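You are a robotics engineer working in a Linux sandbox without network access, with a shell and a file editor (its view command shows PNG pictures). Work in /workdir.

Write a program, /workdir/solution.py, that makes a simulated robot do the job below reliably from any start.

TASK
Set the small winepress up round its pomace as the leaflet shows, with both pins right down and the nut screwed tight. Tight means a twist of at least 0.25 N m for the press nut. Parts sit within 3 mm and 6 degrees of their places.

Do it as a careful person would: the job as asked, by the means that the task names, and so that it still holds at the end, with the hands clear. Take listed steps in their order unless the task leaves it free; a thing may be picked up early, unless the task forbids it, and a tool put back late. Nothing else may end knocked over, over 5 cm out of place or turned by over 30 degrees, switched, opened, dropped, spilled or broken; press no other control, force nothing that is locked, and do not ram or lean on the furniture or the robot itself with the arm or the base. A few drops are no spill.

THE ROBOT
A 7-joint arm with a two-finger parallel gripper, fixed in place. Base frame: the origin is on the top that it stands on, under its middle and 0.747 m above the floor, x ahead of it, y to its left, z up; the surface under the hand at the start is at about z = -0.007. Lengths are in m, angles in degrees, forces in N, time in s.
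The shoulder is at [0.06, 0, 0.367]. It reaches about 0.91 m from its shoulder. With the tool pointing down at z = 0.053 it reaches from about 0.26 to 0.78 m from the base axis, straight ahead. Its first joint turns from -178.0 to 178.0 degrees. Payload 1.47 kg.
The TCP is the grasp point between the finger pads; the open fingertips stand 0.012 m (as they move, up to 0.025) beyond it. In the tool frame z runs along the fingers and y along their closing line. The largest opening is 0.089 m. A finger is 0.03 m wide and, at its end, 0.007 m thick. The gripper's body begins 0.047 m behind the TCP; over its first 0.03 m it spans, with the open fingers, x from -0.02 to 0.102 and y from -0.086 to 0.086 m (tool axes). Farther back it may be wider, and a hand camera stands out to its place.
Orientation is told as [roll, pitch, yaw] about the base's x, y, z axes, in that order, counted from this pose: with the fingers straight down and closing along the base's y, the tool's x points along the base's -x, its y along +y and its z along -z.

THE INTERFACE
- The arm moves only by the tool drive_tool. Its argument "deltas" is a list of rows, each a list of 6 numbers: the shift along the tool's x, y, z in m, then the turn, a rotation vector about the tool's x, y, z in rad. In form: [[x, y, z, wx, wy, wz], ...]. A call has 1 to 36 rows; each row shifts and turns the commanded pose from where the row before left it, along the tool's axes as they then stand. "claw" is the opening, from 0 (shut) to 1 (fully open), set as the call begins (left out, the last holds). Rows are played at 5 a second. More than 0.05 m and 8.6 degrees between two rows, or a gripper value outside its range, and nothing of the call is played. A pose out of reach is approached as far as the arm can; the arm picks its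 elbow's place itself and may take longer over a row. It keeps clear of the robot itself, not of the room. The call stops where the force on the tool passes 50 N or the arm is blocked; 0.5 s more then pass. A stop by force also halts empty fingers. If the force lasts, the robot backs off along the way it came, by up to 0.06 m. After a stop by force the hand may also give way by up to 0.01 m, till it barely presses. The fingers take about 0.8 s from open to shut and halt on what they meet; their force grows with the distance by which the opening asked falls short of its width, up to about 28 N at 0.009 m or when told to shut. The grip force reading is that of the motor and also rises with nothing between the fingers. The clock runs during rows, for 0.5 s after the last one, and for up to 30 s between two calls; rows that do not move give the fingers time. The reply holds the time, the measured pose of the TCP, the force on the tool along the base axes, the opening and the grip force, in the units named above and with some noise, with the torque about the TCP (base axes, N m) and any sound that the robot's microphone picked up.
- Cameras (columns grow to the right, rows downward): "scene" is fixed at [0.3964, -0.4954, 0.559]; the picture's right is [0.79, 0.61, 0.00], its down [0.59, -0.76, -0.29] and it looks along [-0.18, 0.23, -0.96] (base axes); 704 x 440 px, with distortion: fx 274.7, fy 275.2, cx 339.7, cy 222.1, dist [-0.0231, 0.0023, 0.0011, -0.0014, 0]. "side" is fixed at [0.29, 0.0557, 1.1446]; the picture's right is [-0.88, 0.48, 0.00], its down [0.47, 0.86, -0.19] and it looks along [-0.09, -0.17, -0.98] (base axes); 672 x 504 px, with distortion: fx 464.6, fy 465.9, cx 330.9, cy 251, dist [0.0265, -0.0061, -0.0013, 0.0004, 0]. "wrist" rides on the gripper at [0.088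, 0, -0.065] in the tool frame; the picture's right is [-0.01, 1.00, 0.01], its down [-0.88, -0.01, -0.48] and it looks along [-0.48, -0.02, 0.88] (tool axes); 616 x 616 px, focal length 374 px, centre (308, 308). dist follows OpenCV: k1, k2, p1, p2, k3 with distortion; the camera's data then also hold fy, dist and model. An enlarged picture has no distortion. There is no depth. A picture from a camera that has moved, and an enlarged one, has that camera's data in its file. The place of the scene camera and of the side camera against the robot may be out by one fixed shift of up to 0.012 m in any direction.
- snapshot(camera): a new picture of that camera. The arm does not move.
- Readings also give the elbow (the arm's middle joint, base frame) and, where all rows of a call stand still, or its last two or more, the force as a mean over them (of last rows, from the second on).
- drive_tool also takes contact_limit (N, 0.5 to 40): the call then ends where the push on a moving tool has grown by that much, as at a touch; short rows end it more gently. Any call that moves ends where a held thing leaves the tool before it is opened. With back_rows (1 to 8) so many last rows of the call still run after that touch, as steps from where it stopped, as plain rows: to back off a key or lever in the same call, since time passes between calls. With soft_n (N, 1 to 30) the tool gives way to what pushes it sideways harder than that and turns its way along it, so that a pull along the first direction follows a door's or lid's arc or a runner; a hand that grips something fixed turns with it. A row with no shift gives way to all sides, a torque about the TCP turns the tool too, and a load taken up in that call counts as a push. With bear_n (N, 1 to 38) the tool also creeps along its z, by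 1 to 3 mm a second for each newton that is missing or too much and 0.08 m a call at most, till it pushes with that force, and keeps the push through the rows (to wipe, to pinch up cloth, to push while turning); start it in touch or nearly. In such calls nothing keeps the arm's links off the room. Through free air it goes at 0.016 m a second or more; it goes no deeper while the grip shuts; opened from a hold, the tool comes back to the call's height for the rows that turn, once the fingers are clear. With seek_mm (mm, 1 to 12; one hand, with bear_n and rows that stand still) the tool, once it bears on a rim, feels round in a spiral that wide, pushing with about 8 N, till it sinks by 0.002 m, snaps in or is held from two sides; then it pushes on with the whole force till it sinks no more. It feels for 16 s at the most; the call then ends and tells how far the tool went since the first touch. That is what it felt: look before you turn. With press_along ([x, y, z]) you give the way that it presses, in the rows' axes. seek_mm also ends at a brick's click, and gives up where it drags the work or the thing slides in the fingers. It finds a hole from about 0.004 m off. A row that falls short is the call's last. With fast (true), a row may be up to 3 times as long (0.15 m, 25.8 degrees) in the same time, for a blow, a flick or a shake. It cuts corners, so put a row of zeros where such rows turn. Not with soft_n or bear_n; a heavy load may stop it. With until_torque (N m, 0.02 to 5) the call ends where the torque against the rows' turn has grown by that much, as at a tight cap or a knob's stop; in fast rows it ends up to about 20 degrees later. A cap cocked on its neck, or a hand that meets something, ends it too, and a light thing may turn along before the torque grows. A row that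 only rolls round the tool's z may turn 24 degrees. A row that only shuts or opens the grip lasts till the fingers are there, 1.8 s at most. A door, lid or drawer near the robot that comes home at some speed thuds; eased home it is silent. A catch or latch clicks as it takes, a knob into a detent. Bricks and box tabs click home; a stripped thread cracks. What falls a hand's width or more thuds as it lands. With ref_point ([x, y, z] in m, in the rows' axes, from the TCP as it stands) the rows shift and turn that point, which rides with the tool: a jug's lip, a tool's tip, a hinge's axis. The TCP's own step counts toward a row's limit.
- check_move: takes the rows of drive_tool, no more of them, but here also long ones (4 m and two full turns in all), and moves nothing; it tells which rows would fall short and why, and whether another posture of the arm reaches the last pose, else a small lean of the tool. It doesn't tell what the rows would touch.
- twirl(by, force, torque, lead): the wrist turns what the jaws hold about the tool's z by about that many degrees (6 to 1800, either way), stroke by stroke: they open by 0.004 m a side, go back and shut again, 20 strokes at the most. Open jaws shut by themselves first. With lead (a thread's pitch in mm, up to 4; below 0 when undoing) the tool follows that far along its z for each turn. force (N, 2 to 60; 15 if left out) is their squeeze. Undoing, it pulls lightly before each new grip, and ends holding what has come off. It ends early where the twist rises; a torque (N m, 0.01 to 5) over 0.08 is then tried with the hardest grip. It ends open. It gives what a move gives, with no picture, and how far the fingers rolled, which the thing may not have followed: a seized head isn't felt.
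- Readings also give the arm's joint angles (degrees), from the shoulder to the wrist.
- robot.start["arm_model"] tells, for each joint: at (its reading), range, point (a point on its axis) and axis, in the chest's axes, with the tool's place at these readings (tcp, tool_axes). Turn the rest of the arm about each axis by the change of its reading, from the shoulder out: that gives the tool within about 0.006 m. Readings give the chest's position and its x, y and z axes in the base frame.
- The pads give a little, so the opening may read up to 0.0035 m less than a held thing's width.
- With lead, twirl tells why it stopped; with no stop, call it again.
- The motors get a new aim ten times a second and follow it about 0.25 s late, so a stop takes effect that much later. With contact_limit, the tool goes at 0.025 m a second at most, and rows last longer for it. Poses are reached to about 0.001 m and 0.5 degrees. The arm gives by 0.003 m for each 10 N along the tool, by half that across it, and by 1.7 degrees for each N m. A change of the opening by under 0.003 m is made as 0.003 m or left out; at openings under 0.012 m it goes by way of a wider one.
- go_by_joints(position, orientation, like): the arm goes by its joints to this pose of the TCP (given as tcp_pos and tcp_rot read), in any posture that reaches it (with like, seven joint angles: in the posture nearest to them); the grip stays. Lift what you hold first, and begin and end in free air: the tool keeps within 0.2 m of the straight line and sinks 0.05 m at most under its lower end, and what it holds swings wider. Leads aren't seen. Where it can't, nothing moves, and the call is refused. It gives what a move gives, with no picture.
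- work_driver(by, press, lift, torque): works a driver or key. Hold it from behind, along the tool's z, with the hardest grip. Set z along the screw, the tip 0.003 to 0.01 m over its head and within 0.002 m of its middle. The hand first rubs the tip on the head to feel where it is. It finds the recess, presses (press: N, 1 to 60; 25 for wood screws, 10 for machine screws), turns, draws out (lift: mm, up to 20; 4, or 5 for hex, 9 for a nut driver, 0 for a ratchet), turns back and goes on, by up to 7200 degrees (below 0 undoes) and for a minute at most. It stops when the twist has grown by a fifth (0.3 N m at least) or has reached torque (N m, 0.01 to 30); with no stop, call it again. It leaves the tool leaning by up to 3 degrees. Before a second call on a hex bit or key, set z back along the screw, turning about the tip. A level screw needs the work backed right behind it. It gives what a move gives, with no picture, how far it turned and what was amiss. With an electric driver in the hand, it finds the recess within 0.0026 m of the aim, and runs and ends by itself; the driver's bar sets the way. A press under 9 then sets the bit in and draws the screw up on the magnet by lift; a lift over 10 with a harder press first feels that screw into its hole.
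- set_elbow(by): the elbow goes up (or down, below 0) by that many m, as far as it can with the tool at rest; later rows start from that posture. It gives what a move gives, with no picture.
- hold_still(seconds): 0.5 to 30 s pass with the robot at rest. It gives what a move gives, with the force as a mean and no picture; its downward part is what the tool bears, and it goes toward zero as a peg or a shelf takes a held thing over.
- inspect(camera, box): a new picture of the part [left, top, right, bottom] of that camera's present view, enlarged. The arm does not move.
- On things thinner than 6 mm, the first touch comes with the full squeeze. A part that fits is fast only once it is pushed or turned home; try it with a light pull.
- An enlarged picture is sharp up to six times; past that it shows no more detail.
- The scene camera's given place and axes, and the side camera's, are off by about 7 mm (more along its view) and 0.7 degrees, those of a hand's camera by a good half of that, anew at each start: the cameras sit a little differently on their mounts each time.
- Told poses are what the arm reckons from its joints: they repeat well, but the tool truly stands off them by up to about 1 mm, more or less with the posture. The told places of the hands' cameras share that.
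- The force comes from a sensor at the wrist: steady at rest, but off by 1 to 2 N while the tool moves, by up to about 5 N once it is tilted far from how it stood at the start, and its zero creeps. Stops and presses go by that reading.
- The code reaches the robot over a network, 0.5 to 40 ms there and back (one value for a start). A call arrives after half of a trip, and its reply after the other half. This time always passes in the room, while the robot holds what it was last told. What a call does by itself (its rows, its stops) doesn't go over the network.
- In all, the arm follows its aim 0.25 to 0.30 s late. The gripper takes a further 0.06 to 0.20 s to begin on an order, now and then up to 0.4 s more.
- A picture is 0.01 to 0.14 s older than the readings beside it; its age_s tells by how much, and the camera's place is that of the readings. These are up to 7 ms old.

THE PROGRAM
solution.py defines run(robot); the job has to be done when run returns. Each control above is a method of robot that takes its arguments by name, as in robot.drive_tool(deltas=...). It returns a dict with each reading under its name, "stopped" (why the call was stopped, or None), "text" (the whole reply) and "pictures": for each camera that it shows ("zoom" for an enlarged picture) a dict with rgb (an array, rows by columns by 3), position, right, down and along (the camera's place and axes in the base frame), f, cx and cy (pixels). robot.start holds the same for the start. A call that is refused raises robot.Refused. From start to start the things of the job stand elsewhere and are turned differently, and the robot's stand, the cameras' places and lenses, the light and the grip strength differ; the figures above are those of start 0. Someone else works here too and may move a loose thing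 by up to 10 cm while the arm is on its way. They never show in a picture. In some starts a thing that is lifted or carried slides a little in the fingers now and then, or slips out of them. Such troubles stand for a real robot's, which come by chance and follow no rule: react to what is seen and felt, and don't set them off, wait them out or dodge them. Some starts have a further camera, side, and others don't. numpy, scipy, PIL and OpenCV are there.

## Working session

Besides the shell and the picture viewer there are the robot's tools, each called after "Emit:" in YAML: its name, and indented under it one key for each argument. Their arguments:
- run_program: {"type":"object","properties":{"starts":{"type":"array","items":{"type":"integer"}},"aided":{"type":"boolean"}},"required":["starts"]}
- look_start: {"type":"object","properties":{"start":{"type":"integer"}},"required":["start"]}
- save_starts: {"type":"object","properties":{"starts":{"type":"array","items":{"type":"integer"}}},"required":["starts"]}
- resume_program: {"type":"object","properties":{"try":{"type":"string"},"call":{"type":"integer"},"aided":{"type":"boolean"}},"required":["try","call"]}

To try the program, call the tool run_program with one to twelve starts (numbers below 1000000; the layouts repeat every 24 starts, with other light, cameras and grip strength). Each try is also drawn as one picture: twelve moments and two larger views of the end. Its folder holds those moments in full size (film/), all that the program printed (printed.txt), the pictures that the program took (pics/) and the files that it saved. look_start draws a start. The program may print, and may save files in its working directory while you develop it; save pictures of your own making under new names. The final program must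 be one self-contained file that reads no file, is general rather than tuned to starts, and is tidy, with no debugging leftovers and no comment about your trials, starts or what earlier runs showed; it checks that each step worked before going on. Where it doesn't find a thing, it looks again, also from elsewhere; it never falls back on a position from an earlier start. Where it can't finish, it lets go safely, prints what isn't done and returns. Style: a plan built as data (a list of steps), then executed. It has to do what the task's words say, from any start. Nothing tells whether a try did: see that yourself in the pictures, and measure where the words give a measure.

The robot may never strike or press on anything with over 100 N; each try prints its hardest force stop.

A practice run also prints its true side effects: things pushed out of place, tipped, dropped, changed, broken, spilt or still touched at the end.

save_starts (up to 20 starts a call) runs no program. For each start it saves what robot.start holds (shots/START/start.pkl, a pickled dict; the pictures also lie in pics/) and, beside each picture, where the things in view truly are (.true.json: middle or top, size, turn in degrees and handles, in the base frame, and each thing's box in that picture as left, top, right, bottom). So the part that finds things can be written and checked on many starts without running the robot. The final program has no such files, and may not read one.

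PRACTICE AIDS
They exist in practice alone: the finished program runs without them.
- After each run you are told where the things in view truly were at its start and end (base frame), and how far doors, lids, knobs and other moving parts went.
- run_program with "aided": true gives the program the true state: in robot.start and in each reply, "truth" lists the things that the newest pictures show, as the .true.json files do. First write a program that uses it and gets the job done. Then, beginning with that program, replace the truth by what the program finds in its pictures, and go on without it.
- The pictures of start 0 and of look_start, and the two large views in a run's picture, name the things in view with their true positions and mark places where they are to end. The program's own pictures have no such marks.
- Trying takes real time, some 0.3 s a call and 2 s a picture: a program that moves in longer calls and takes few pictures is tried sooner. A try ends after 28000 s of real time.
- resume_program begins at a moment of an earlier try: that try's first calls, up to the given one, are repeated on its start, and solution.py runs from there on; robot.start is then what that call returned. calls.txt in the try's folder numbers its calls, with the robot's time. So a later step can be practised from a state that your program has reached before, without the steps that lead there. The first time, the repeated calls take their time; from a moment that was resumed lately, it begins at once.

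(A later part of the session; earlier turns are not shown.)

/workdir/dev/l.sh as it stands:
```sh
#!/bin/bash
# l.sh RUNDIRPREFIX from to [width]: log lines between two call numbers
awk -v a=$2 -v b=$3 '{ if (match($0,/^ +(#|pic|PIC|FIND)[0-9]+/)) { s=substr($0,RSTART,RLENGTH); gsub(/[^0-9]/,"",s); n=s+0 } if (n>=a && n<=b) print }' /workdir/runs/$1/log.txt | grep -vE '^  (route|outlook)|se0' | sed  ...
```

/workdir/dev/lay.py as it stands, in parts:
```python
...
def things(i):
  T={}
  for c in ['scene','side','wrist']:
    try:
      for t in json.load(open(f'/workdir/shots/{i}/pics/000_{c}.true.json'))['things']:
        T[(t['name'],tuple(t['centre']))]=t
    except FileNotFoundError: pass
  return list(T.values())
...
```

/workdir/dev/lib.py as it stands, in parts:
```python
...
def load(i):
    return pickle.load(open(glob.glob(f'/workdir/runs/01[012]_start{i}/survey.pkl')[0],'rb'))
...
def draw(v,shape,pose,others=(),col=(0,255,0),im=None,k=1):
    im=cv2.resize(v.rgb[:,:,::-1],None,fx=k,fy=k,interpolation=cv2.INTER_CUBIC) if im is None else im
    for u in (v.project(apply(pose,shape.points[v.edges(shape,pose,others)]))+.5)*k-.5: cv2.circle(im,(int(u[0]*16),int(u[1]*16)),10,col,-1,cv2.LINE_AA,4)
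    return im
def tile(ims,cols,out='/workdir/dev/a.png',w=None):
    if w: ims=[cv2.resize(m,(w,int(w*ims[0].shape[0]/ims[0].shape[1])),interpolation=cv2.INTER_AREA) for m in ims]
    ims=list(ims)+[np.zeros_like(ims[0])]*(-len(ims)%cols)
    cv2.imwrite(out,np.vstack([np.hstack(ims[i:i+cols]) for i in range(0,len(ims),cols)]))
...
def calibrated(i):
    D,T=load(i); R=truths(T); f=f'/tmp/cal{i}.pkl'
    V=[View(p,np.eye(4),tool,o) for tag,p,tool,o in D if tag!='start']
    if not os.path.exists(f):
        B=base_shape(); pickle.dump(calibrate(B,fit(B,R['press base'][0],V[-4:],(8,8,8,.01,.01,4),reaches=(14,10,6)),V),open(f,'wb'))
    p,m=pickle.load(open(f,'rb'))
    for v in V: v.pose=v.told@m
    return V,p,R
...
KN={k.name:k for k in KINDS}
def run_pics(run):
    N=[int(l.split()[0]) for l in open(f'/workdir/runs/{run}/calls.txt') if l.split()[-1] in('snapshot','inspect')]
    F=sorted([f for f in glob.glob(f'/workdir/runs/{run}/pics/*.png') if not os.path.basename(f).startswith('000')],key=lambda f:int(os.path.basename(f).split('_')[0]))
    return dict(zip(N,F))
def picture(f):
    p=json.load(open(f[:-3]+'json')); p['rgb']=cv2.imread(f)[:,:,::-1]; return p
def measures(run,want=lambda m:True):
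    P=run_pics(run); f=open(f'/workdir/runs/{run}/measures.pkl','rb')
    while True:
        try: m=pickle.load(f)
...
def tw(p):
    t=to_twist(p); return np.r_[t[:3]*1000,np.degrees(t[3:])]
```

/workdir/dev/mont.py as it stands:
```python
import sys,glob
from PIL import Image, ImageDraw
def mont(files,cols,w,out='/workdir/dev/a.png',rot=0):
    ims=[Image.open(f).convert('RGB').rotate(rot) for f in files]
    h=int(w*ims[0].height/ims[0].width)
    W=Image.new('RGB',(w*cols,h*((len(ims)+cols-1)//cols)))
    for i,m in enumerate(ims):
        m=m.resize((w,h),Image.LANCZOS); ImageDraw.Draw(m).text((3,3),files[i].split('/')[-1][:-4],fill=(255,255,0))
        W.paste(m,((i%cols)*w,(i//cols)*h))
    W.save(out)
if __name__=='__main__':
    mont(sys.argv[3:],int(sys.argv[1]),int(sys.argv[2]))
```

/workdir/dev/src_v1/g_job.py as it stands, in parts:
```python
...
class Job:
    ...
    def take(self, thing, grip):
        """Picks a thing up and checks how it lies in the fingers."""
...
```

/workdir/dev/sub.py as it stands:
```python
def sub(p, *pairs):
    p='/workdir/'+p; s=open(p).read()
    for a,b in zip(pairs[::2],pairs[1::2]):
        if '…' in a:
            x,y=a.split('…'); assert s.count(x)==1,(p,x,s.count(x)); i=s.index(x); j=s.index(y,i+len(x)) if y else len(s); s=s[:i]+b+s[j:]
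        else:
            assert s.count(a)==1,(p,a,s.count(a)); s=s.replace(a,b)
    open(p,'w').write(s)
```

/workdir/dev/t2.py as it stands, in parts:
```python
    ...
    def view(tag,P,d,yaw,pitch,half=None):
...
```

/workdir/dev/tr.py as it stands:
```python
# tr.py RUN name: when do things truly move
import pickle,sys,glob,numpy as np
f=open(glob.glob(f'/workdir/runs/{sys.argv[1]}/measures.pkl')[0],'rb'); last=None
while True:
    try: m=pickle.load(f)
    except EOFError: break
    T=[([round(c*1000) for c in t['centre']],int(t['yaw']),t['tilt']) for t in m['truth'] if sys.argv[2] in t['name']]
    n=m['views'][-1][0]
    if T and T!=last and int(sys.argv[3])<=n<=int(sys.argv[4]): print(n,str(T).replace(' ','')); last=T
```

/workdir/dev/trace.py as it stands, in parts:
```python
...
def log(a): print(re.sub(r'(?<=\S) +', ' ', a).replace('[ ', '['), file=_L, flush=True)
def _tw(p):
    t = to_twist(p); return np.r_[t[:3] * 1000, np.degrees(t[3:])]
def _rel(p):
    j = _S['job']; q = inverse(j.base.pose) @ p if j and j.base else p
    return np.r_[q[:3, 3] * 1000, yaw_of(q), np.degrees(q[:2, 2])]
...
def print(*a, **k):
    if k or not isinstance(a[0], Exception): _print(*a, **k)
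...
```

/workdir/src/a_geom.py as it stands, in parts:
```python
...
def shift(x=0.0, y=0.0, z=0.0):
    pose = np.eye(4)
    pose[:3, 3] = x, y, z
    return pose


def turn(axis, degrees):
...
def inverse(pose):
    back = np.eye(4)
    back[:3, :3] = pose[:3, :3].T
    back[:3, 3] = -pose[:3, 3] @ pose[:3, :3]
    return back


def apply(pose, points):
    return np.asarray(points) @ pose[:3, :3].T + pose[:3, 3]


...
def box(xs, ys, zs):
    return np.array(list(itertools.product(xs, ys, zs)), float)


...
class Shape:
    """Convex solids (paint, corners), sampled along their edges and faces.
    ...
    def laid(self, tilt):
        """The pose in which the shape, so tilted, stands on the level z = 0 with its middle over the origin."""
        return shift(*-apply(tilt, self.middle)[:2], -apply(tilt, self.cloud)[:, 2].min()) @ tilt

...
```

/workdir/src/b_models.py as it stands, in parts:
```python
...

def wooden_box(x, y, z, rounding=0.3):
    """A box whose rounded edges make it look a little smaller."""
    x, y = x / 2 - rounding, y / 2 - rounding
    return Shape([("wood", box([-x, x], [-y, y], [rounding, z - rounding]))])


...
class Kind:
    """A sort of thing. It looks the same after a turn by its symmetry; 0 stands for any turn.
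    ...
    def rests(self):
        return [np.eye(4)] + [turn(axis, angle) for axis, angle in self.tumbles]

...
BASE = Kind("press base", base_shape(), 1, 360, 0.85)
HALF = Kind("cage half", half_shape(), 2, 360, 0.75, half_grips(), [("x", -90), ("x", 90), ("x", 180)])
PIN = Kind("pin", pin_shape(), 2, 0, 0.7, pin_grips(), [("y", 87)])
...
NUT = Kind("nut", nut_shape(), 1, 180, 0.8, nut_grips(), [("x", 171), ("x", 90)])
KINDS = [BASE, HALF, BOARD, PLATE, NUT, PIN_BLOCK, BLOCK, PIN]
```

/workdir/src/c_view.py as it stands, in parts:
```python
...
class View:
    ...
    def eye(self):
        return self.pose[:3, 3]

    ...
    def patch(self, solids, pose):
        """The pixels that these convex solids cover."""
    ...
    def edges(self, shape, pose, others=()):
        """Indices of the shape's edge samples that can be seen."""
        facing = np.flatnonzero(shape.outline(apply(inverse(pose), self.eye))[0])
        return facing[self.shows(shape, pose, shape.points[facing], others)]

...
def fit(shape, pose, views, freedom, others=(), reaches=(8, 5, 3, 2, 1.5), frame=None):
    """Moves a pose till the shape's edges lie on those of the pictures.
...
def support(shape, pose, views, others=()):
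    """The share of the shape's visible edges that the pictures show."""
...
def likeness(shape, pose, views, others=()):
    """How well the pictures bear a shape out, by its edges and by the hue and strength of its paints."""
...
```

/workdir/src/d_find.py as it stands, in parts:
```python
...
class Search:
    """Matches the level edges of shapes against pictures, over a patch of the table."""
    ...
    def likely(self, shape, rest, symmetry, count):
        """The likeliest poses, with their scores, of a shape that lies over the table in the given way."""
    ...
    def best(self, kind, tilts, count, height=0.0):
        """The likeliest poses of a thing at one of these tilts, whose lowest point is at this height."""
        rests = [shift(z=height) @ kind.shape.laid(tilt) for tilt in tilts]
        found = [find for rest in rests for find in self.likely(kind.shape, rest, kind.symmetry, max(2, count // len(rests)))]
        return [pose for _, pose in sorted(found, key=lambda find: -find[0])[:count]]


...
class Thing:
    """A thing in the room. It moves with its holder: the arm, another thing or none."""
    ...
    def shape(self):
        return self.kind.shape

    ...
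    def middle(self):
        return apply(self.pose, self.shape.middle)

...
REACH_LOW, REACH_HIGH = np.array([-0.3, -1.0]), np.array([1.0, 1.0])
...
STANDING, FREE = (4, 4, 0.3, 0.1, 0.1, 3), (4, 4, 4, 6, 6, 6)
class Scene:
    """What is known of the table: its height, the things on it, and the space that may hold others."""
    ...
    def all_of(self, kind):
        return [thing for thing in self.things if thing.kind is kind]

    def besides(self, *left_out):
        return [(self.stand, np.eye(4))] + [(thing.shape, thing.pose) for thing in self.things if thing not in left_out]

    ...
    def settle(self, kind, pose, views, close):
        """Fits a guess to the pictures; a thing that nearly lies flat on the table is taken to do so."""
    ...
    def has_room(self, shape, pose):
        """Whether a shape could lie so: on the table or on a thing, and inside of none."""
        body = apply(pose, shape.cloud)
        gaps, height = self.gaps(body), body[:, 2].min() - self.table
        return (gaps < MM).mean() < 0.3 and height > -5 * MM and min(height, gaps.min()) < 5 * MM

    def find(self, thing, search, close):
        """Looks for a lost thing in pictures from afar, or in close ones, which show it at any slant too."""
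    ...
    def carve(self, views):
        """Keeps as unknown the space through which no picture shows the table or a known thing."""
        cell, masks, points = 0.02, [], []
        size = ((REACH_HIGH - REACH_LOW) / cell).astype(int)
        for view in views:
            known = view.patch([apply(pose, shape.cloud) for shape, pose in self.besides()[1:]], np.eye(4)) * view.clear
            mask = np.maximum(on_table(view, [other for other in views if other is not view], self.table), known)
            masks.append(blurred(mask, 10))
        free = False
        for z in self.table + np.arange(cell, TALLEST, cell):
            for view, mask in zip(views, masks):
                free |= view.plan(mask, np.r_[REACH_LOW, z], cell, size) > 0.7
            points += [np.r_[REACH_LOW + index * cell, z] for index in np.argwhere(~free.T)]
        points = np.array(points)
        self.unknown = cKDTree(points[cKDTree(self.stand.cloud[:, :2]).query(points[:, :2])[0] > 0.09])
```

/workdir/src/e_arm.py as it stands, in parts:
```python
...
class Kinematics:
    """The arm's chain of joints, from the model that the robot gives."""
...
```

```bash
cd /workdir && dev/l.sh 021_start28 181 188 150 | grep -iE '^pic'; echo; dev/l.sh 021_start31 160 168 150 | grep -iE '^pic'; echo; dev/l.sh 021_start29 150 159 150; echo;  dev/l.sh 021_start33 146 168 150; python3 dev/tr.py 021_start33 pin 137 600
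```

```text
PIC188x2 press base 0.57 d=[0.6 -0.6 0 0 0 -2.8] at[0 0 0 0 0 0] err[0.4 -0.9 19.9] yaw-3.1 tilt 0/0
pic188x2 board 0.80 d=[0 0.4 0 0 0 0] at[-185.9 -102.3 0.5 177.8 0 0] err[0.9 -0.5 0.8] yaw-0.3 tilt 0/0
PIC188x2 pin FAIL 0.22 d=[0 0 0 0 0 0] at[84.5 0.8 48.0 0.2 0 0] err[-2.8 -1.2 0.5] yaw-62.9 tilt 0/0
PIC188x2 pin FAIL 0.17 d=[0 0 0 0 0 0] at[-85.3 -0.3 48.4 -179.4 0.2 0.2] err[4.8 0.1 0.8] yaw-50.5 tilt 0.2/0

pic168x2 press base 0.88 d=[0.2 -0.4 0 -0.1 0 0.1] at[0 0 0 0 0 0] err[0.6 -0.2 18.9] yaw0.0 tilt 0.1/0
pic168x2 cage half 0.80 d=[0.5 0.7 -0.4 0.1 -0.3 -1.0] at[-0.5 0.1 44.6 179.7 -0.1 0] err[0.1 -1.2 -1.4] yaw-0.3 tilt 0.1/0
PIC168x2 pin FAIL 0.37 d=[0 0 0 0 0 0] at[86.1 0.1 44.4 -0.2 -0.1 0.1] err[1.6 -2.4 -4.2] yaw-79.2 tilt 0.3/0

#150 282.6 dr10 {cl4} T[405.8 -196.5 127.5 84.0 0.5 7.2] F[-0.2,0.1,0.3] Mz0.0 o26.0 g0 
#151 283.9 dr1 {claw: 0} T[405.5 -195.8 128.5 84.1 0.5 7.2] F[-0.2,0.2,0.2] Mz0.0 o16.0 g24 
#152 287.2 dr11 {cl12} H[405.3 -201.6 58.2 84.4 -0.2 -0.7] F[-0.3,0.4,-0.7] Mz0.01 o16.0 g24 
pic153x1 pin (held) 0.88 d=[-0.6 0.4 0.2 0 0.2 0.4] at[405.8 -201.9 58.1 84.0 -0.3 -0.9] err[-1.0 -0.1 -0.1] yaw89.3 tilt 1.0/1
#154 289.9 dr12 H[262.8 -112.9 58.5 55.7 -0.4 -0.4] F[-0.5,0.2,-0.2] Mz0.0 o0.0 g19 [-71,29,7,102,-10,55,-38] row 7: the held thing left the tool
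!! advance: the fingers do not hold the pin
recover [] (next call 155)
#155 292.9 dr10 {claw: 1.0} T[-5.0 8.6 345.8 37.6 -4.1 -3.1] F[-0.3,0.2,-0.1] Mz0.01 o88.8 g0 [-58,-32,16,143,10,62,-9] 
#157 296.4 dr9 {claw: 1.0} T[-103.9 55.5 314.9 -22.6 -30.4 12.6] F[-0.1,0.4,0.1] Mz0.0 o88.8 g0 [-74,-77,66,150,34,69,57] 
#158 go_by_joints REFUSED it found no way there; nothing moved
pic159x2 press base 0.92 d=[0.1 0.2 0.2 0 0 0] at[0 0 0 0 0 0] err[-0.5 -0.1 19.8] yaw0.2 tilt 0.1/0
pic159x2 cage half 0.84 d=[0 0.2 -0.3 0 0 0] at[0.6 0.7 44.7 0.3 0 0.1] err[0.6 0.2 -0.6] yaw-0.5 tilt 0.1/0
pic159x2 cage half 0.84 d=[0.2 -0.6 -0.1 -0.4 -0.1 0.1] at[-0.5 0.1 44.9 -179.7 0 -0.4] err[-1.2 -0.1 -0.6] yaw-0.4 tilt 0.4/0
pic159x2 board 0.77 d=[0.1 0.5 0 0 0 0.1] at[-183.1 57.2 0.5 29.7 0.1 0] err[-0.2 0.4 0.5] yaw-0.0 tilt 0/0
advance ['pins'] (next call 160)
seek ['pin'] (next call 160)

#146 264.3 dr12 {claw: 0.29} T[256.7 30.8 266.1 -58.6 0.2 -0.4] F[0.1,0.1,0.2] Mz0.02 o26.0 g0 [-42,50,-46,67,35,76,65] 
#147 265.6 go0 T[256.0 29.9 266.4 -58.7 -0.1 -0.1] F[0.2,0.5,0.1] Mz0.01 o26.0 g0 [-49,45,-31,68,23,72,71] 
#148 266.9 go0 T[256.1 29.5 266.7 -58.9 0 -0.2] F[0.2,0.2,0.2] Mz0.01 o26.0 g0 [-58,42,-17,69,12,70,76] 
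#149 268.2 go0 T[256.4 30.1 266.2 -58.8 0 -0.2] F[0.3,0.4,0.1] Mz0.01 o26.0 g0 [-69,41,1,69,-1,69,82] 
#150 272.3 dr11 {claw: 0.29} T[378.9 68.0 163.7 -130.9 -26.3 -29.7] F[-0.3,-0.3,1.0] Mz0.05 o26.0 g0 [-78,58,12,73,47,16,106] 
PIC151x1 pin 0.78 d=[-4.7 -0.3 0.1 0 0 0] at[424.5 119.3 4.9 -131.4 0.5 1.0] err[4.3 -3.9 0] yaw-80.0 tilt 1.1/1
#152 273.8 dr2 T[391.0 82.2 149.5 -130.9 -26.3 -29.7] F[-0.3,-0.5,1.2] Mz0.07 o26.0 g0 
#153 277.6 dr11 {cl4} T[409.9 103.5 118.3 -130.9 -26.3 -29.7] F[-0.3,-0.3,1.2] Mz0.07 o26.0 g0 
#154 278.9 dr1 {claw: 0} T[409.9 103.5 118.2 -130.9 -26.3 -29.7] F[0,-0.2,1.2] Mz0.04 o15.5 g28 
#155 281.9 dr11 {cl12} H[424.0 119.5 58.6 -116.4 0.6 1.1] F[-0.1,-0.6,0.5] Mz0.06 o15.5 g28 
PIC156x1 pin (held) 0.87 d=[-1.0 0 -1.2 0 2.1 0.1] at[421.2 116.7 60.3 -116.5 2.0 2.6] err[3.4 -2.1 1.3] yaw-66.0 tilt 3.2/2
#157 286.6 dr12 H[195.8 52.5 84.1 -33.4 -0.6 0.8] F[-1.8,-0.6,-0.4] Mz-0.07 o15.5 g28 [-92,61,22,57,21,87,58] 
#158 289.1 dr6 H[84.7 0.1 172.1 0 0 0.1] F[-1.2,0,-0.6] Mz-0.11 o15.5 g28 
#159 290.1 dr1 {cl3} H[85.0 0.6 171.8 -0.1 0 0.1] F[-1.6,-0.3,-0.2] Mz-0.14 o15.5 g28 
pic160x1 pin (held) 0.80 d=[-0.1 0.1 0 0 0.6 -0.2] at[86.1 0.5 171.9 0.1 -0.6 0.1] err[0.9 3.0 1.7] yaw-65.5 tilt 0.7/2
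pic160x1 press base 0.78 d=[-0.1 -0.2 0 0 0 0] at[0 0 0 0 0 0] err[0.8 0.1 20.3] yaw0.4 tilt 0.1/0
#161 292.3 dr4 {cl6} H[85.1 0.5 172.8 0 -0.3 -0.2] F[-1.7,-0.3,-0.3] Mz-0.16 o15.5 g28 
#162 294.4 dr7 {cl3} H[85.1 0 147.7 0 -0.2 -0.2] F[-1.6,-0.3,-0.5] Mz-0.13 o15.5 g28 
PIC163x1 pin (held) 0.86 d=[0.8 -0.2 0.2 -0.1 -7.6 0.3] at[71.9 3.2 147.8 0 7.2 -1.9] err[2.5 8.0 1.2] yaw-65.6 tilt 7.5/2
pic163x1 press base 0.80 d=[0.2 -0.1 0 0 0 0] at[0 0 0 0 0 0] err[0.7 -0.1 20.4] yaw0.4 tilt 0/0
#164 296.6 dr4 {cl6} H[84.2 -0.2 148.4 0 0 0] F[-1.3,-0.1,-0.3] Mz-0.09 o15.5 g28 
#165 298.2 dr4 {cl6} H[85.8 0.3 148.3 -0.1 0 -0.1] F[-1.2,-0.2,-0.4] Mz-0.08 o15.5 g28 
#166 299.8 dr4 {cl6} H[84.4 0 148.2 -0.1 0 -0.1] F[-1.4,-0.2,-0.2] Mz-0.1 o15.5 g28 
#167 301.3 dr4 {cl6} H[85.7 0.4 149.0 -0.1 0 -0.1] F[-1.5,-0.1,-0.4] Mz-0.1 o15.5 g28 
#168 309.3 dr36 {cl3} H[85.8 -0.1 95.2 -0.1 0 -0.1] F[-1.2,0.1,-0.3] Mz-0.09 o15.5 g28 
137 [([281,-271,99],-102,0),([383,-779,57],-143,1)]
145 [([281,-271,99],-102,0),([383,-779,57],-143,1),([357,-779,12],2,0)]
156 [([281,-271,99],-102,0),([383,-779,111],-142,2),([357,-779,12],2,0)]
160 [([281,-271,99],-102,0),([276,-443,222],-26,2),([357,-779,12],2,0)]
163 [([281,-271,99],-102,0),([275,-442,198],-26,2),([357,-779,12],2,0)]
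170 [([281,-269,99],-102,0),([273,-449,118],-27,6),([357,-779,12],2,0)]
175 [([280,-269,99],-101,0),([273,-454,115],-31,15),([357,-779,12],2,0)]
180 [([280,-269,99],-101,0),([274,-454,114],-30,15),([357,-779,12],2,0)]
185 [([280,-269,99],-101,1),([272,-454,114],-31,17),([357,-779,12],2,0)]
188 [([280,-269,99],-101,1),([272,-455,113],-31,17),([357,-779,12],2,0)]
191 [([280,-269,99],-100,1),([269,-452,112],-31,17),([357,-779,12],2,0)]
195 [([280,-269,99],-100,0),([270,-456,105],-31,18),([357,-779,12],2,0)]
200 [([280,-269,99],-99,1),([271,-456,106],-31,18),([357,-779,12],2,0)]
205 [([280,-269,99],-98,1),([273,-457,107],-31,18),([357,-779,12],2,0)]
210 [([280,-269,99],-95,1),([271,-456,108],-31,18),([357,-779,12],2,0)]
215 [([280,-269,99],-96,1),([273,-457,108],-31,18),([357,-779,12],2,0)]
220 [([280,-268,99],-97,1),([269,-452,108],-31,18),([357,-779,12],2,0)]
225 [([279,-269,99],-98,1),([271,-456,107],-31,18),([357,-779,12],2,0)]
237 [([279,-269,99],-98,1),([271,-456,102],-32,15)]
414 [([279,-269,99],-98,1),([209,-449,57],70,102)]
423 [([279,-269,99],-99,0),([209,-449,56],71,102)]
427 [([279,-269,99],-99,0),([209,-449,56],71,102),([357,-779,12],2,0)]
433 [([279,-269,99],-99,0),([209,-449,56],71,102)]
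445 [([280,-271,100],-101,0),([209,-449,56],71,102)]
456 [([281,-270,99],-101,0),([209,-449,56],69,102)]
```

```bash
cd /workdir && grep -hE '^  #' runs/021_*/log.txt | grep -B1 'REFUSED' | grep -v -e REFUSED -e '^--' | sed -E 's/^ +#[0-9]+ [0-9.]+ //; s/\{[^}]*\}//; s/F\[.*g[0-9]+//' | cut -c1-90 | awk 'NR%4==1' | head -16; grep -c 'go0' runs/021_start{27,30,34,35,38}/log.txt | tr '\n' ' '; grep -ho 'out of reach.*' runs/021_start{27,35}/log.txt | cut -c1-220 | head -3; ls runs/021_start33/m1{51,56,60,63}* runs/021_start28/m188* runs/021_start29/m172*; python3 dev/mont.py 3 480 runs/021_start33/m1{51,60,63}_pin.jpg runs/021_start28/m188_pressbase.jpg runs/021_start28/m245* runs/021_start29/m172*
```

```text
runs/021_start27/log.txt:82 runs/021_start30/log.txt:91 runs/021_start34/log.txt:43 runs/021_start35/log.txt:73 runs/021_start38/log.txt:56 out of reach,approached as far as the arm can: row 9 (row 9: the arm would meet the robots body; short by 0.003 m and 2.0 degrees)
out of reach,approached as far as the arm can: row 6 (row 6: the arm would meet the robots body; short by 0.03 m and 1.0 degrees)
runs/021_start28/m188_pin.jpg
runs/021_start28/m188_pressbase.jpg
runs/021_start29/m172_findpin.jpg
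runs/021_start33/m151_pin.jpg
runs/021_start33/m156_pin.jpg
runs/021_start33/m160_pin.jpg
runs/021_start33/m163_pin.jpg
```

View /workdir/dev/a.png

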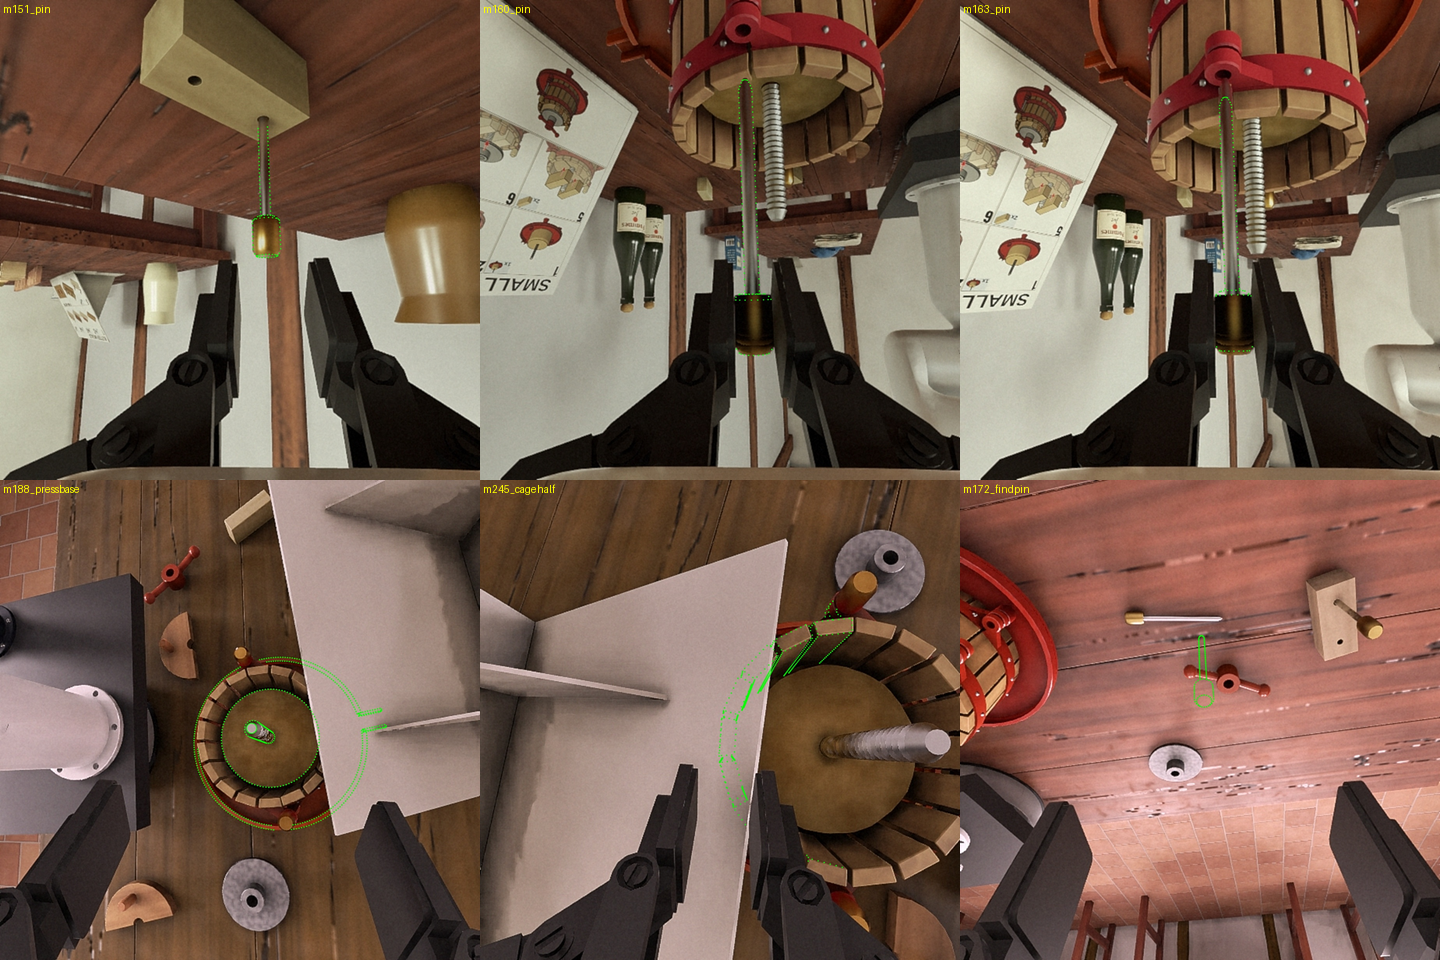

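```bash
cd /workdir && cat >> dev/lib.py <<'E'
def scene_of(m):
    s=Scene(); s.table=m['table']; s.things=[Thing(KN[k],p) for k,p in m['others']]; t=Thing(m['K'],m['before']); s.lost=[t]; return s,t
def terr(m,p):
    T=[t for t in m['truth'] if t['name'].endswith(m['kind'])]; c=apply(p,m['K'].shape.middle)
    return min([c-t['centre'] for t in T],key=norm,default=np.full(3,np.nan))*1000
def state(run,n=None):
    F=sorted(glob.glob(f'/workdir/runs/{run}/state*.pkl'),key=lambda f:int(f.split('state')[1][:-4])); f=F[0] if n is None else [f for f in F if int(f.split('state')[1][:-4])<=n][-1]
    S=pickle.load(open(f,'rb')); s=Scene(); s.table=S['table']; s.unknown=cKDTree(S['unknown'].astype(float)); s.things=[Thing(KN[k],p) for k,p,h in S['things']]; s.lost=[]
    for t,(k,p,h) in zip(s.things,S['things']): t.holder=None if h is None else s.things[h]
    return s,S
def kin(): return Kinematics(pickle.load(open('/workdir/shots/0/start.pkl','rb')))
E
cat > dev/v1.py <<'E'
exec(open('/workdir/dev/lib.py').read())
m=next(measures('021_start29', lambda m: m.get('find'))); s,t=scene_of(m); V=m['V']
true=apply(m['before'],PIN.shape.middle)-terr(m,m['before'])/1000; c=t.middle[:2]
S=Search(V,c-.27,c+.27,s.table,.0025)
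for sc,p in S.likely(PIN.shape,PIN.shape.laid(PIN.rests[1]),0,4)+S.likely(PIN.shape,PIN.shape.laid(PIN.rests[1]),360,4):
    q=s.settle(PIN,p,V,True); print(round(sc),(apply(q,PIN.shape.middle)-true)*1000,round(support(PIN.shape,q,V,s.besides()),2),round(likeness(PIN.shape,q,V,s.besides()),2),s.has_room(PIN.shape,q))
s,S=state('021_start28',200); U=s.unknown.data; 
for z in (.05,.15,.23,.27):
    P=U[abs(U[:,2]-s.table-z-.01)<.005]; P=P[(abs(P[:,1]+.07)<.1)&(P[:,0]<.8)&(P[:,0]>.2)]; print(z,np.unique(P[:,0].round(2)))
m=next(measures('021_start28', lambda m: m['n']==188)); print([v.eye for v in m['V']],[t for t in m['truth'] if t['name']=='leaflet'])
E
OMP_NUM_THREADS=1 python3 dev/v1.py; dev/l.sh 021_start30 157 176 130 | grep -vE 'press base|cl6' | sed -E 's/ Mz.*g[0-9]+//'
```

```text
130 [-718.35  991.07   -0.4 ] 0.36 0.24 True
120 [-303.93  979.23   -0.41] 0.35 0.24 True
118 [-683.53  986.5    -0.4 ] 0.28 0.18 True
113 [-661.92  986.6    -0.4 ] 0.32 0.22 True
132 [-718.35  991.07   -0.4 ] 0.36 0.24 True
124 [-703.35  984.34   -0.4 ] 0.36 0.16 True
121 [-303.93  979.23   -0.41] 0.35 0.24 True
119 [-682.26  982.41   -0.4 ] 0.33 0.18 True
0.05 [0.48 0.5  0.52 0.54 0.56 0.58 0.6  0.62 0.64 0.66 0.68 0.7 ]
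0.15 [0.5  0.52 0.54 0.56 0.58 0.6  0.62 0.64 0.66]
0.23 [0.5  0.52 0.54 0.56 0.58 0.6  0.62 0.64]
0.27 [0.52 0.54 0.56 0.58 0.6  0.62]
[array([0.32, 0.13, 0.39]), array([ 0.35, -0.06,  0.44])] [{'name': 'leaflet', 'centre': [0.48, 0.093, 0.099], 'size': [0.42, 0.193, 0.265], 'yaw': -86.0, 'tilt': 85, 'foot_top_z': [-0.008, 0.206]}]
#157 285.9 go0 H[210.5 83.5 59.5 -46.5 -0.1 0.3] F[0.1,-0.5,-0.2] [-39,37,9,95,40,54,-112] 
#158 288.7 dr10 H[84.1 -0.9 173.0 0 -0.1 0.1] F[-0.1,-0.9,-0.4] [-45,23,12,95,21,90,-138] 
#159 290.2 dr1 {cl3} H[84.6 -0.3 172.9 0 -0.1 0.1] F[0.1,-0.7,-0.2] 
pic160x1 pin (held) 0.93 d=[-0.5 -0.2 0.1 -0.1 1.3 -1.0] at[83.3 1.9 172.5 0.7 0.6 -1.1] err[1.7 -0.7 -1.0] yaw46.8 tilt 1.4/1
#162 294.5 dr7 {cl3} H[85.6 -0.1 147.8 0 -0.1 -0.1] F[-0.2,-0.7,-0.1] 
pic163x1 pin (held) 0.94 d=[0.5 0.2 0.1 0 0 -0.1] at[85.3 0.4 148.0 0.1 -0.1 -0.2] err[1.1 -0.2 -1.5] yaw46.3 tilt 0.2/1
#164 296.9 dr36 {cl3} H[85.4 0.4 144.3 0.2 -0.1 -0.2] F[-0.2,-0.8,0.7] row 6: touch
pic165x1 pin (held) 0.91 d=[-0.1 0.1 0.2 0 1.3 -0.4] at[83.5 2.2 144.1 0.5 0.9 -1.0] err[1.5 0.9 -1.3] yaw46.6 tilt 1.4/1
#168 301.9 dr36 {cl3} H[86.3 0.7 144.1 -0.1 0.1 -0.2] F[-0.5,-0.6,0.6] row 3: touch
pic169x1 pin (held) 0.86 d=[-0.4 -0.1 0.3 0 0 0.2] at[86.2 0.2 143.6 -0.2 0.1 -0.1] err[2.0 1.0 -1.8] yaw46.9 tilt 0.2/2
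#173 309.2 dr36 {cl3} H[86.2 0.9 143.3 0.3 0.1 0.4] F[-0.2,-0.7,0.5] row 5: touch
pic174x1 pin (held) 0.87 d=[-0.2 -0.1 0.1 0 -0.8 0.1] at[87.4 -0.2 143.1 0.2 -0.6 0.9] err[1.7 0 -2.3] yaw46.3 tilt 1.0/3
```

```bash
cd /workdir && python3 dev/tr.py 021_start28 leaflet 1 1500 | head -8; dev/l.sh 021_start28 153 187 150 | grep -vE 'press base|cl6|^pic' | sed -E 's/ Mz.*g[0-9]+//' | head -24; ls runs/021_start29/pics | wc -l; grep -c snapshot runs/021_start29/calls.txt;  ls runs/021_start29/pics | sed -n '5,10p' | tr '\n' ' '; ls runs/021_start28/film | tr '\n' ' '
```

```text
36 [([564,-71,125],-92,0)]
93 [([476,94,102],-88,84)]
117 [([475,95,102],-88,84)]
174 [([480,94,99],-86,85)]
188 [([480,93,99],-86,85)]
224 [([481,93,99],-86,85)]
#153 288.0 dr6 {claw: 1.0} T[293.3 -108.5 273.7 20.0 -18.1 -6.4] F[-0.1,0.3,0.7] 
#154 289.3 go0 T[293.9 -107.9 273.8 20.0 -18.3 -6.5] F[-0.4,0.4,0.4] [-47,-23,-15,156,-12,26,9] 
#155 290.6 go0 T[294.3 -108.7 273.6 20.0 -18.3 -6.5] F[0,0.3,0.3] [-58,-22,-2,157,-2,26,2] 
#157 293.1 dr4 {claw: 1.0} T[400.3 -68.8 276.3 20.1 9.4 3.2] F[-0.4,0.2,0.5] 
grasp [''] (next call 159)
#159 297.1 dr12 {claw: 0.29} T[355.1 -92.5 224.5 -77.3 2.3 -16.4] F[-0.2,0.4,0.5] [-54,6,-14,131,26,45,72] 
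#160 299.3 dr7 {claw: 0.29} T[328.4 -104.3 193.9 -134.3 -15.4 -13.4] F[-0.4,0.5,0.7] 
#162 300.9 dr2 T[333.3 -100.2 174.8 -134.2 -15.3 -13.4] F[-0.2,0.6,0.6] 
#163 303.7 dr10 {cl4} T[344.3 -91.6 137.5 -134.2 -15.3 -13.4] F[-0.4,0.5,1.0] 
#164 305.0 dr1 {claw: 0} T[344.2 -91.6 137.5 -134.2 -15.3 -13.4] F[-0.4,0.5,0.9] 
#165 308.0 dr11 {cl12} H[353.7 -88.3 60.0 -104.9 -1.4 0.7] F[-0.5,0.5,0] 
#167 312.8 dr12 H[208.0 42.1 60.2 -11.8 -0.5 -0.5] F[-0.1,0.5,-0.2] [-39,4,-6,139,30,45,54] 
#168 316.0 dr12 H[72.7 121.0 210.4 79.3 -0.1 0] F[0.2,0.7,0.1] [-24,2,8,111,5,86,13] 
#169 319.2 dr12 H[-78.2 95.7 172.2 170.9 -0.2 -0.2] F[-0.3,0.3,0.1] [-9,-12,27,132,-9,73,-41] 
#170 320.5 go0 H[-77.8 96.9 173.2 170.8 -0.2 -0.2] F[-0.6,0.3,0.1] [2,-11,17,132,-11,74,-39] 
#171 321.7 go0 H[-77.8 96.9 173.2 170.8 -0.2 -0.2] F[-0.3,0.1,0] [16,-10,4,132,-13,74,-37] 
#172 323.2 dr4 H[-85.1 -0.9 172.7 -179.6 0.2 0.2] F[-0.4,0.4,0] 
#173 324.2 dr1 {cl3} H[-85.2 -0.2 173.0 -179.7 0.2 0.2] F[-0.2,0.6,-0.1] 
PIC174x1 pin (held) 0.95 d=[0.5 0.1 0.1 -0.3 2.9 2.0] at[-89.4 4.4 172.9 178.5 2.2 -2.0] err[0.4 0.4 0.2] yaw-47.8 tilt 3.1/3
#176 328.5 dr7 {cl3} H[-84.8 -0.3 148.1 -179.4 0.2 0.1] F[-0.4,0.2,0.1] 
#178 337.1 dr36 {cl3} H[-85.2 -0.6 94.7 -179.4 0.2 0.2] F[-0.4,0.4,0.2] 
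#179 344.4 dr35 {cl3} H[-85.3 -0.3 48.4 -179.4 0.2 0.2] F[-0.7,0.6,1.3] row 33: touch
#180 345.9 dr1 {claw: 0.29} T[-91.3 3.5 180.1 154.2 -19.4 11.6] F[-0.4,0.2,1.0] 
#181 347.9 dr6 T[-112.0 14.6 235.0 154.3 -19.4 11.5] F[-0.6,0.5,0.7] 
574
284
000_wrist.json 000_wrist.png 006_wrist.json 006_wrist.png 009_wrist.json 009_wrist.png 00_0s.png 01_61s.png 02_146s.png 03_231s.png 04_458s.png 05_819s.png 06_1151s.png 07_1445s.png 08_1996s.png 09_2530s.png 10_3326s.png 11_3694s.png 
```

```bash
cd /workdir && dev/l.sh 021_start28 76 93 170 | grep -vE 'press base|cl6|^pic' | sed -E 's/ Mz.*g[0-9]+//' | head -24; grep -A3 -E '^  (pic|PIC)8[5-9]x1 cage half \(held' runs/021_start28/log.txt | grep route; head -c 600 runs/021_start29/pics/009_wrist.json | tr -d '\n ' | tail -c 330; ls runs/021_start29/pics | tail -3 | tr '\n' ' '; python3 dev/mont.py 3 400 runs/021_start28/film/0[123]*
```

```text
#76 136.3 dr8 {claw: 1.0} T[313.1 94.4 263.8 41.1 -14.8 -12.8] F[0.1,0.9,-0.3] 
#78 138.4 dr4 {claw: 1.0} T[398.1 168.3 266.2 40.9 7.5 6.7] F[0,0.3,0.1] 
grasp [''] (next call 80)
#80 143.1 dr12 {claw: 0.25} T[385.8 109.2 217.1 -52.0 19.6 -24.8] F[0,0.8,0.1] [-40,35,-18,92,46,71,54] 
#81 146.1 dr11 {claw: 0.25} T[350.5 49.6 157.2 -125.1 -25.9 -37.1] F[0,0.4,0] [-34,19,-16,136,137,33,27] 
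#83 148.9 dr2 T[358.3 61.2 144.4 -125.1 -25.8 -37.1] F[-0.2,0.8,0.3] 
#84 151.9 dr11 {cl4} T[376.5 88.8 120.5 -125.1 -25.8 -37.1] F[-0.4,0.6,0.3] 
#85 153.3 dr1 {claw: 0} T[376.7 88.6 120.6 -124.8 -26.0 -37.0] F[-0.3,0.4,0.3] 
#86 155.1 dr5 {cl12} H[324.6 130.6 19.9 -85.1 0.2 0.1] F[-0.1,0.7,-2.2] 
#88 159.9 dr12 H[189.1 53.9 200.7 -60.6 0.2 -0.4] F[0.8,-0.1,-1.2] [-34,-21,-17,153,74,33,69] 
#89 163.2 dr12 H[156.5 49.1 200.7 37.1 0 0.3] F[0.4,0.4,-2.0] [-29,24,-17,96,36,105,32] 
#90 166.3 dr12 H[65.8 -57.6 260.8 116.0 0.1 -0.1] F[0.3,0,-2.1] [-9,-5,1,121,-3,116,-4] 
#91 169.8 dr11 H[-1.1 -49.4 83.1 180.0 0.2 0.1] F[-0.3,0.3,-2.0] [10,-9,23,158,-18,78,-16] 
#92 170.8 dr1 {cl3} H[-1.0 -49.3 83.4 179.9 0.2 0.1] F[-0.3,0.2,-2.0] 
PIC93x1 cage half (held) FAIL 0.38 d=[0 0 0 0 0 0] at[-1.0 -49.3 83.4 179.9 0.2 0.1] err[-1.0 -1.3 11.5] yaw0.8 tilt 0.2/5
PIC93x1 cage half (held) 0.72 d=[5.8 -0.3 1.8 1.3 3.1 0.7] at[-6.2 -45.9 77.5 178.4 2.8 -1.7] err[0 2.6 4.6] yaw-0.6 tilt 3.3/5
  route n47 tight0 rz[(578, 145), (529, 248), (438, 314), (430, 314), (430, 314), (411, 314), (310, 366), (220, 374), (149, 323), (149, 221)] cpu 0.5
{"position":[0.2039,-0.4858,0.593],"right":[-0.9773,-0.2097,-0.0285],"down":[-0.2108,0.9764,0.047],"along":[0.018,0.0519,-0.9985],"f":394.3,"cx":308.0,"cy":308.0,"age_s":0.021}993_wrist.png 995_wrist.json 995_wrist.png 
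```

View /workdir/dev/a.png

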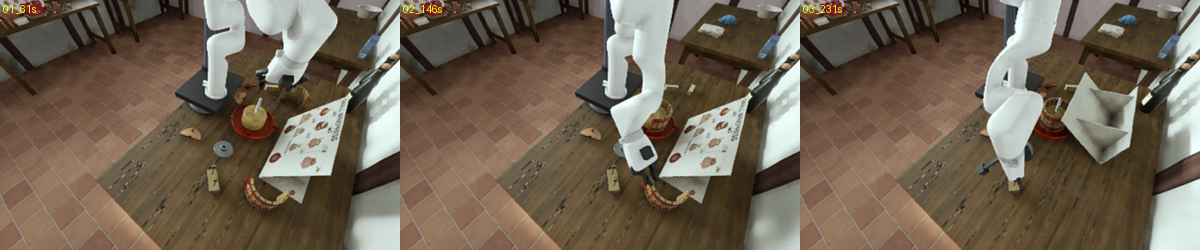

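```bash
cd /workdir && cat > /tmp/e.py <<'E'
exec(open('dev/sub.py').read())
sub('dev/lib.py','def run_pics(run):…def picture','''def run_pics(run):
    R=[int(l.split()[0][1:]) for l in open(f'/workdir/runs/{run}/log.txt') if 'REFUSED' in l]
    def n(k):
        for r in R: k+=r<=k
        return k
    N=[n(int(l.split()[0])) for l in open(f'/workdir/runs/{run}/calls.txt') if l.split()[-1] in('snapshot','inspect')]
    F=sorted([f for f in glob.glob(f'/workdir/runs/{run}/pics/*.png') if not os.path.basename(f).startswith('000')],key=lambda f:int(os.path.basename(f).split('_')[0]))
    return dict(zip(N,F))
''')
E
python3 /tmp/e.py; cat > dev/v1.py <<'E'
exec(open('/workdir/dev/lib.py').read())
def leaf(a=62,L=297,W=210,y0=-96):
    sheet=apply(shift(0,y0)@turn('x',a),box([-W,W],[0,L],[0,3]))
    return Shape([('grey',sheet)],step=8.)
ims=[];out=[]
for i in (0,4,9,13,17):
    V,base,R=calibrated(i)
    if 'leaflet' not in R: continue
    p=R['leaflet'][0]; best=[]
    for a,L,W in itertools.product((59,60,61,62,63,64),(297,300,303),(210,)):
        sh=leaf(a,L,W); q=fit(sh,p,V,STANDING,(),(10,7,5,3,2)); best.append((round(support(sh,q,V),2),a,L,W,q))
    best.sort(key=lambda b:-b[0]); print(i,[b[:3] for b in best[:3]],tw(inverse(p)@best[0][4]))
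    sh=leaf(*best[0][1:4]); v=max(V,key=lambda v:len(v.edges(sh,p))); ims.append(draw(v,sh,best[0][4],col=(0,0,255)))
m=next(measures('021_start28', lambda m: m['n']==188)); ims=ims[:2]+[m['V'][0].rgb[:,:,::-1]]
tile(ims,3,w=480)
E
OMP_NUM_THREADS=1 python3 dev/v1.py | sed 's/np.float64//g'
```

```text
0 [((0.93), 61, 303), ((0.88), 61, 297), ((0.83), 60, 303)] [-0.16  3.2   1.21 -0.58  0.02 -0.37]
4 [((0.88), 61, 303), ((0.86), 60, 303), ((0.79), 61, 297)] [-0.39  1.61  0.87 -0.68  0.06 -0.01]
9 [((0.88), 61, 297), ((0.83), 60, 303), ((0.83), 61, 300)] [ 0.13  2.63  0.79 -0.05 -0.04  0.27]
13 [((0.93), 60, 303), ((0.93), 61, 303), ((0.85), 60, 300)] [ 0.46  2.01  1.73  0.17  0.11 -0.32]
17 [((0.88), 61, 297), ((0.87), 61, 303), ((0.86), 61, 300)] [ 0.65  3.63  0.46 -0.12 -0.06 -0.14]
```

View /workdir/dev/a.png

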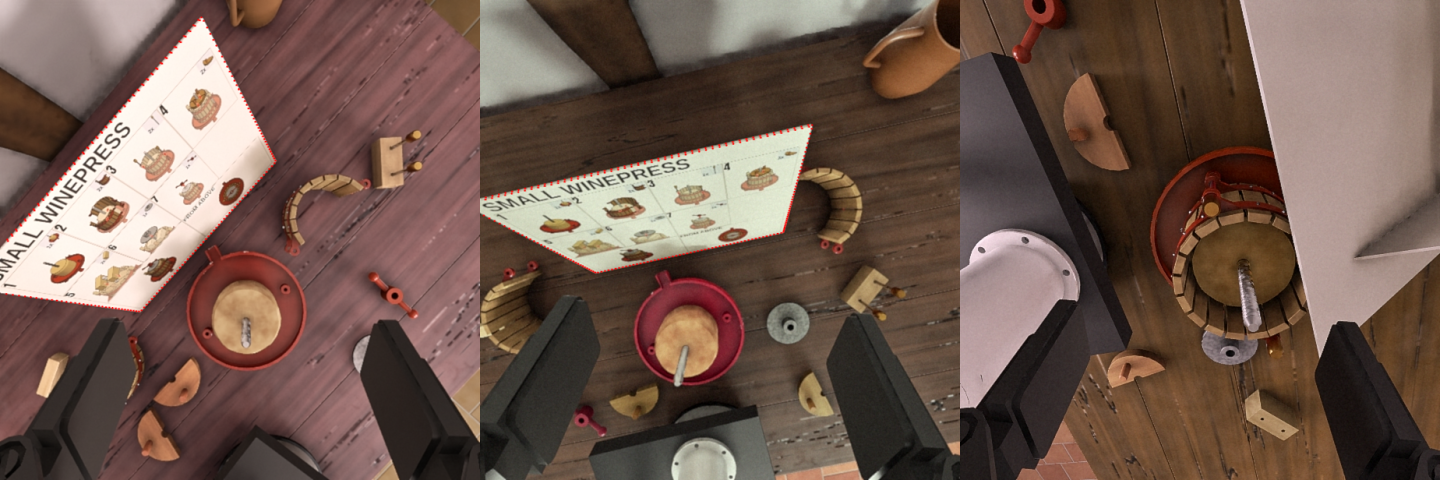

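```bash
cd /workdir && cat > /tmp/e.py <<'E'
exec(open('dev/sub.py').read())
sub('src/b_models.py','def wooden_box(','''def leaflet_shape():
    """The slanting sheet and the room that its struts take."""
    sheet = apply(turn("x", 61), box([-210, 210], [0, 300], [0, 3]))
    return Shape([("grey", sheet)], [], [("grey", box([-150, 150], [10, 190], [0]).tolist() + box([-150, 150], [125], [210]).tolist())], step=6.0)


def wooden_box('''.replace('box([-150, 150], [10, 190], [0]).tolist() + box([-150, 150], [125], [210]).tolist()','struts').replace('    return Shape([("grey", sheet)]','    struts = np.vstack([box([-150, 150], [10, 190], [0]), box([-150, 150], [125], [210])])\n    return Shape([("grey", sheet)]'),
'HALF = Kind(','LEAFLET = Kind("leaflet", leaflet_shape(), 1, 360, 0.8)\nHALF = Kind(','KINDS = [BASE, HALF','KINDS = [BASE, LEAFLET, HALF')
sub('src/d_find.py','''            known = view.patch([apply(pose, shape.cloud) for shape, pose in self.besides()[1:]], np.eye(4)) * view.clear
''','''            low, tall = (view.patch([apply(thing.pose, thing.shape.cloud) for thing in things], np.eye(4))
                         for things in (self.things, self.all_of(LEAFLET)))
            known = view.clear * (low - tall)
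''')
E
python3 /tmp/e.py; cat > dev/v1.py <<'E'
exec(open('/workdir/dev/lib.py').read())
for i in range(24):
    V,base,R=calibrated(i); s=Scene(); s.table=base[2,3]; t=s.lost[1]; t0=time.time()
    S=Search(V[:6],REACH_LOW,REACH_HIGH,s.table,.0025); s.find(t,S,False); p=R['leaflet'][0]@shift(0,-.093)
    print(i,int(t in s.things),round(likeness(t.shape,t.pose,V[:6]),2),t.middle[:2],tw(inverse(p)@t.pose)[[0,1,5]].round(),round(time.time()-t0),end=' | ')
m=next(measures('021_start29', lambda m: m.get('find'))); s,t=scene_of(m); V=m['V']
true=apply(m['before'],PIN.shape.middle)-terr(m,m['before'])/1000; c=t.middle[:2]
S=Search(V,c-.27,c+.27,s.table,.0025); print()
for sc,p in S.likely(PIN.shape,PIN.shape.laid(PIN.rests[1]),0,2)+S.likely(PIN.shape,PIN.shape.laid(PIN.rests[1]),360,3):
    q=s.settle(PIN,p,V,True); print(round(sc),(apply(q,PIN.shape.middle)-true)*1000,round(support(PIN.shape,q,V,s.besides()),2),round(likeness(PIN.shape,q,V,s.besides()),2),s.has_room(PIN.shape,q))
E
OMP_NUM_THREADS=1 python3 dev/v1.py
```

```text
0 0 0.41 [ 0.53 -0.33] [-30.   6.  -0.] 1 | 1 1 0.53 [0.56 0.26] [0. 1. 0.] 1 | 2 1 0.65 [ 0.62 -0.26] [ 1. -1. -0.] 1 | 3 1 0.65 [ 0.67 -0.09] [-0.  2. -0.] 1 | 4 1 0.66 [ 0.56 -0.07] [ 0. -2.  0.] 1 | 5 0 0.4 [ 0.66 -0.2 ] [1. 3. 0.] 1 | Traceback (most recent call last):
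  File "/workdir/dev/v1.py", line 4, in <module>
    S=Search(V[:6],REACH_LOW,REACH_HIGH,s.table,.0025); s.find(t,S,False); p=R['leaflet'][0]@shift(0,-.093)
                                                                             ~^^^^^^^^^^^
KeyError: 'leaflet'
```

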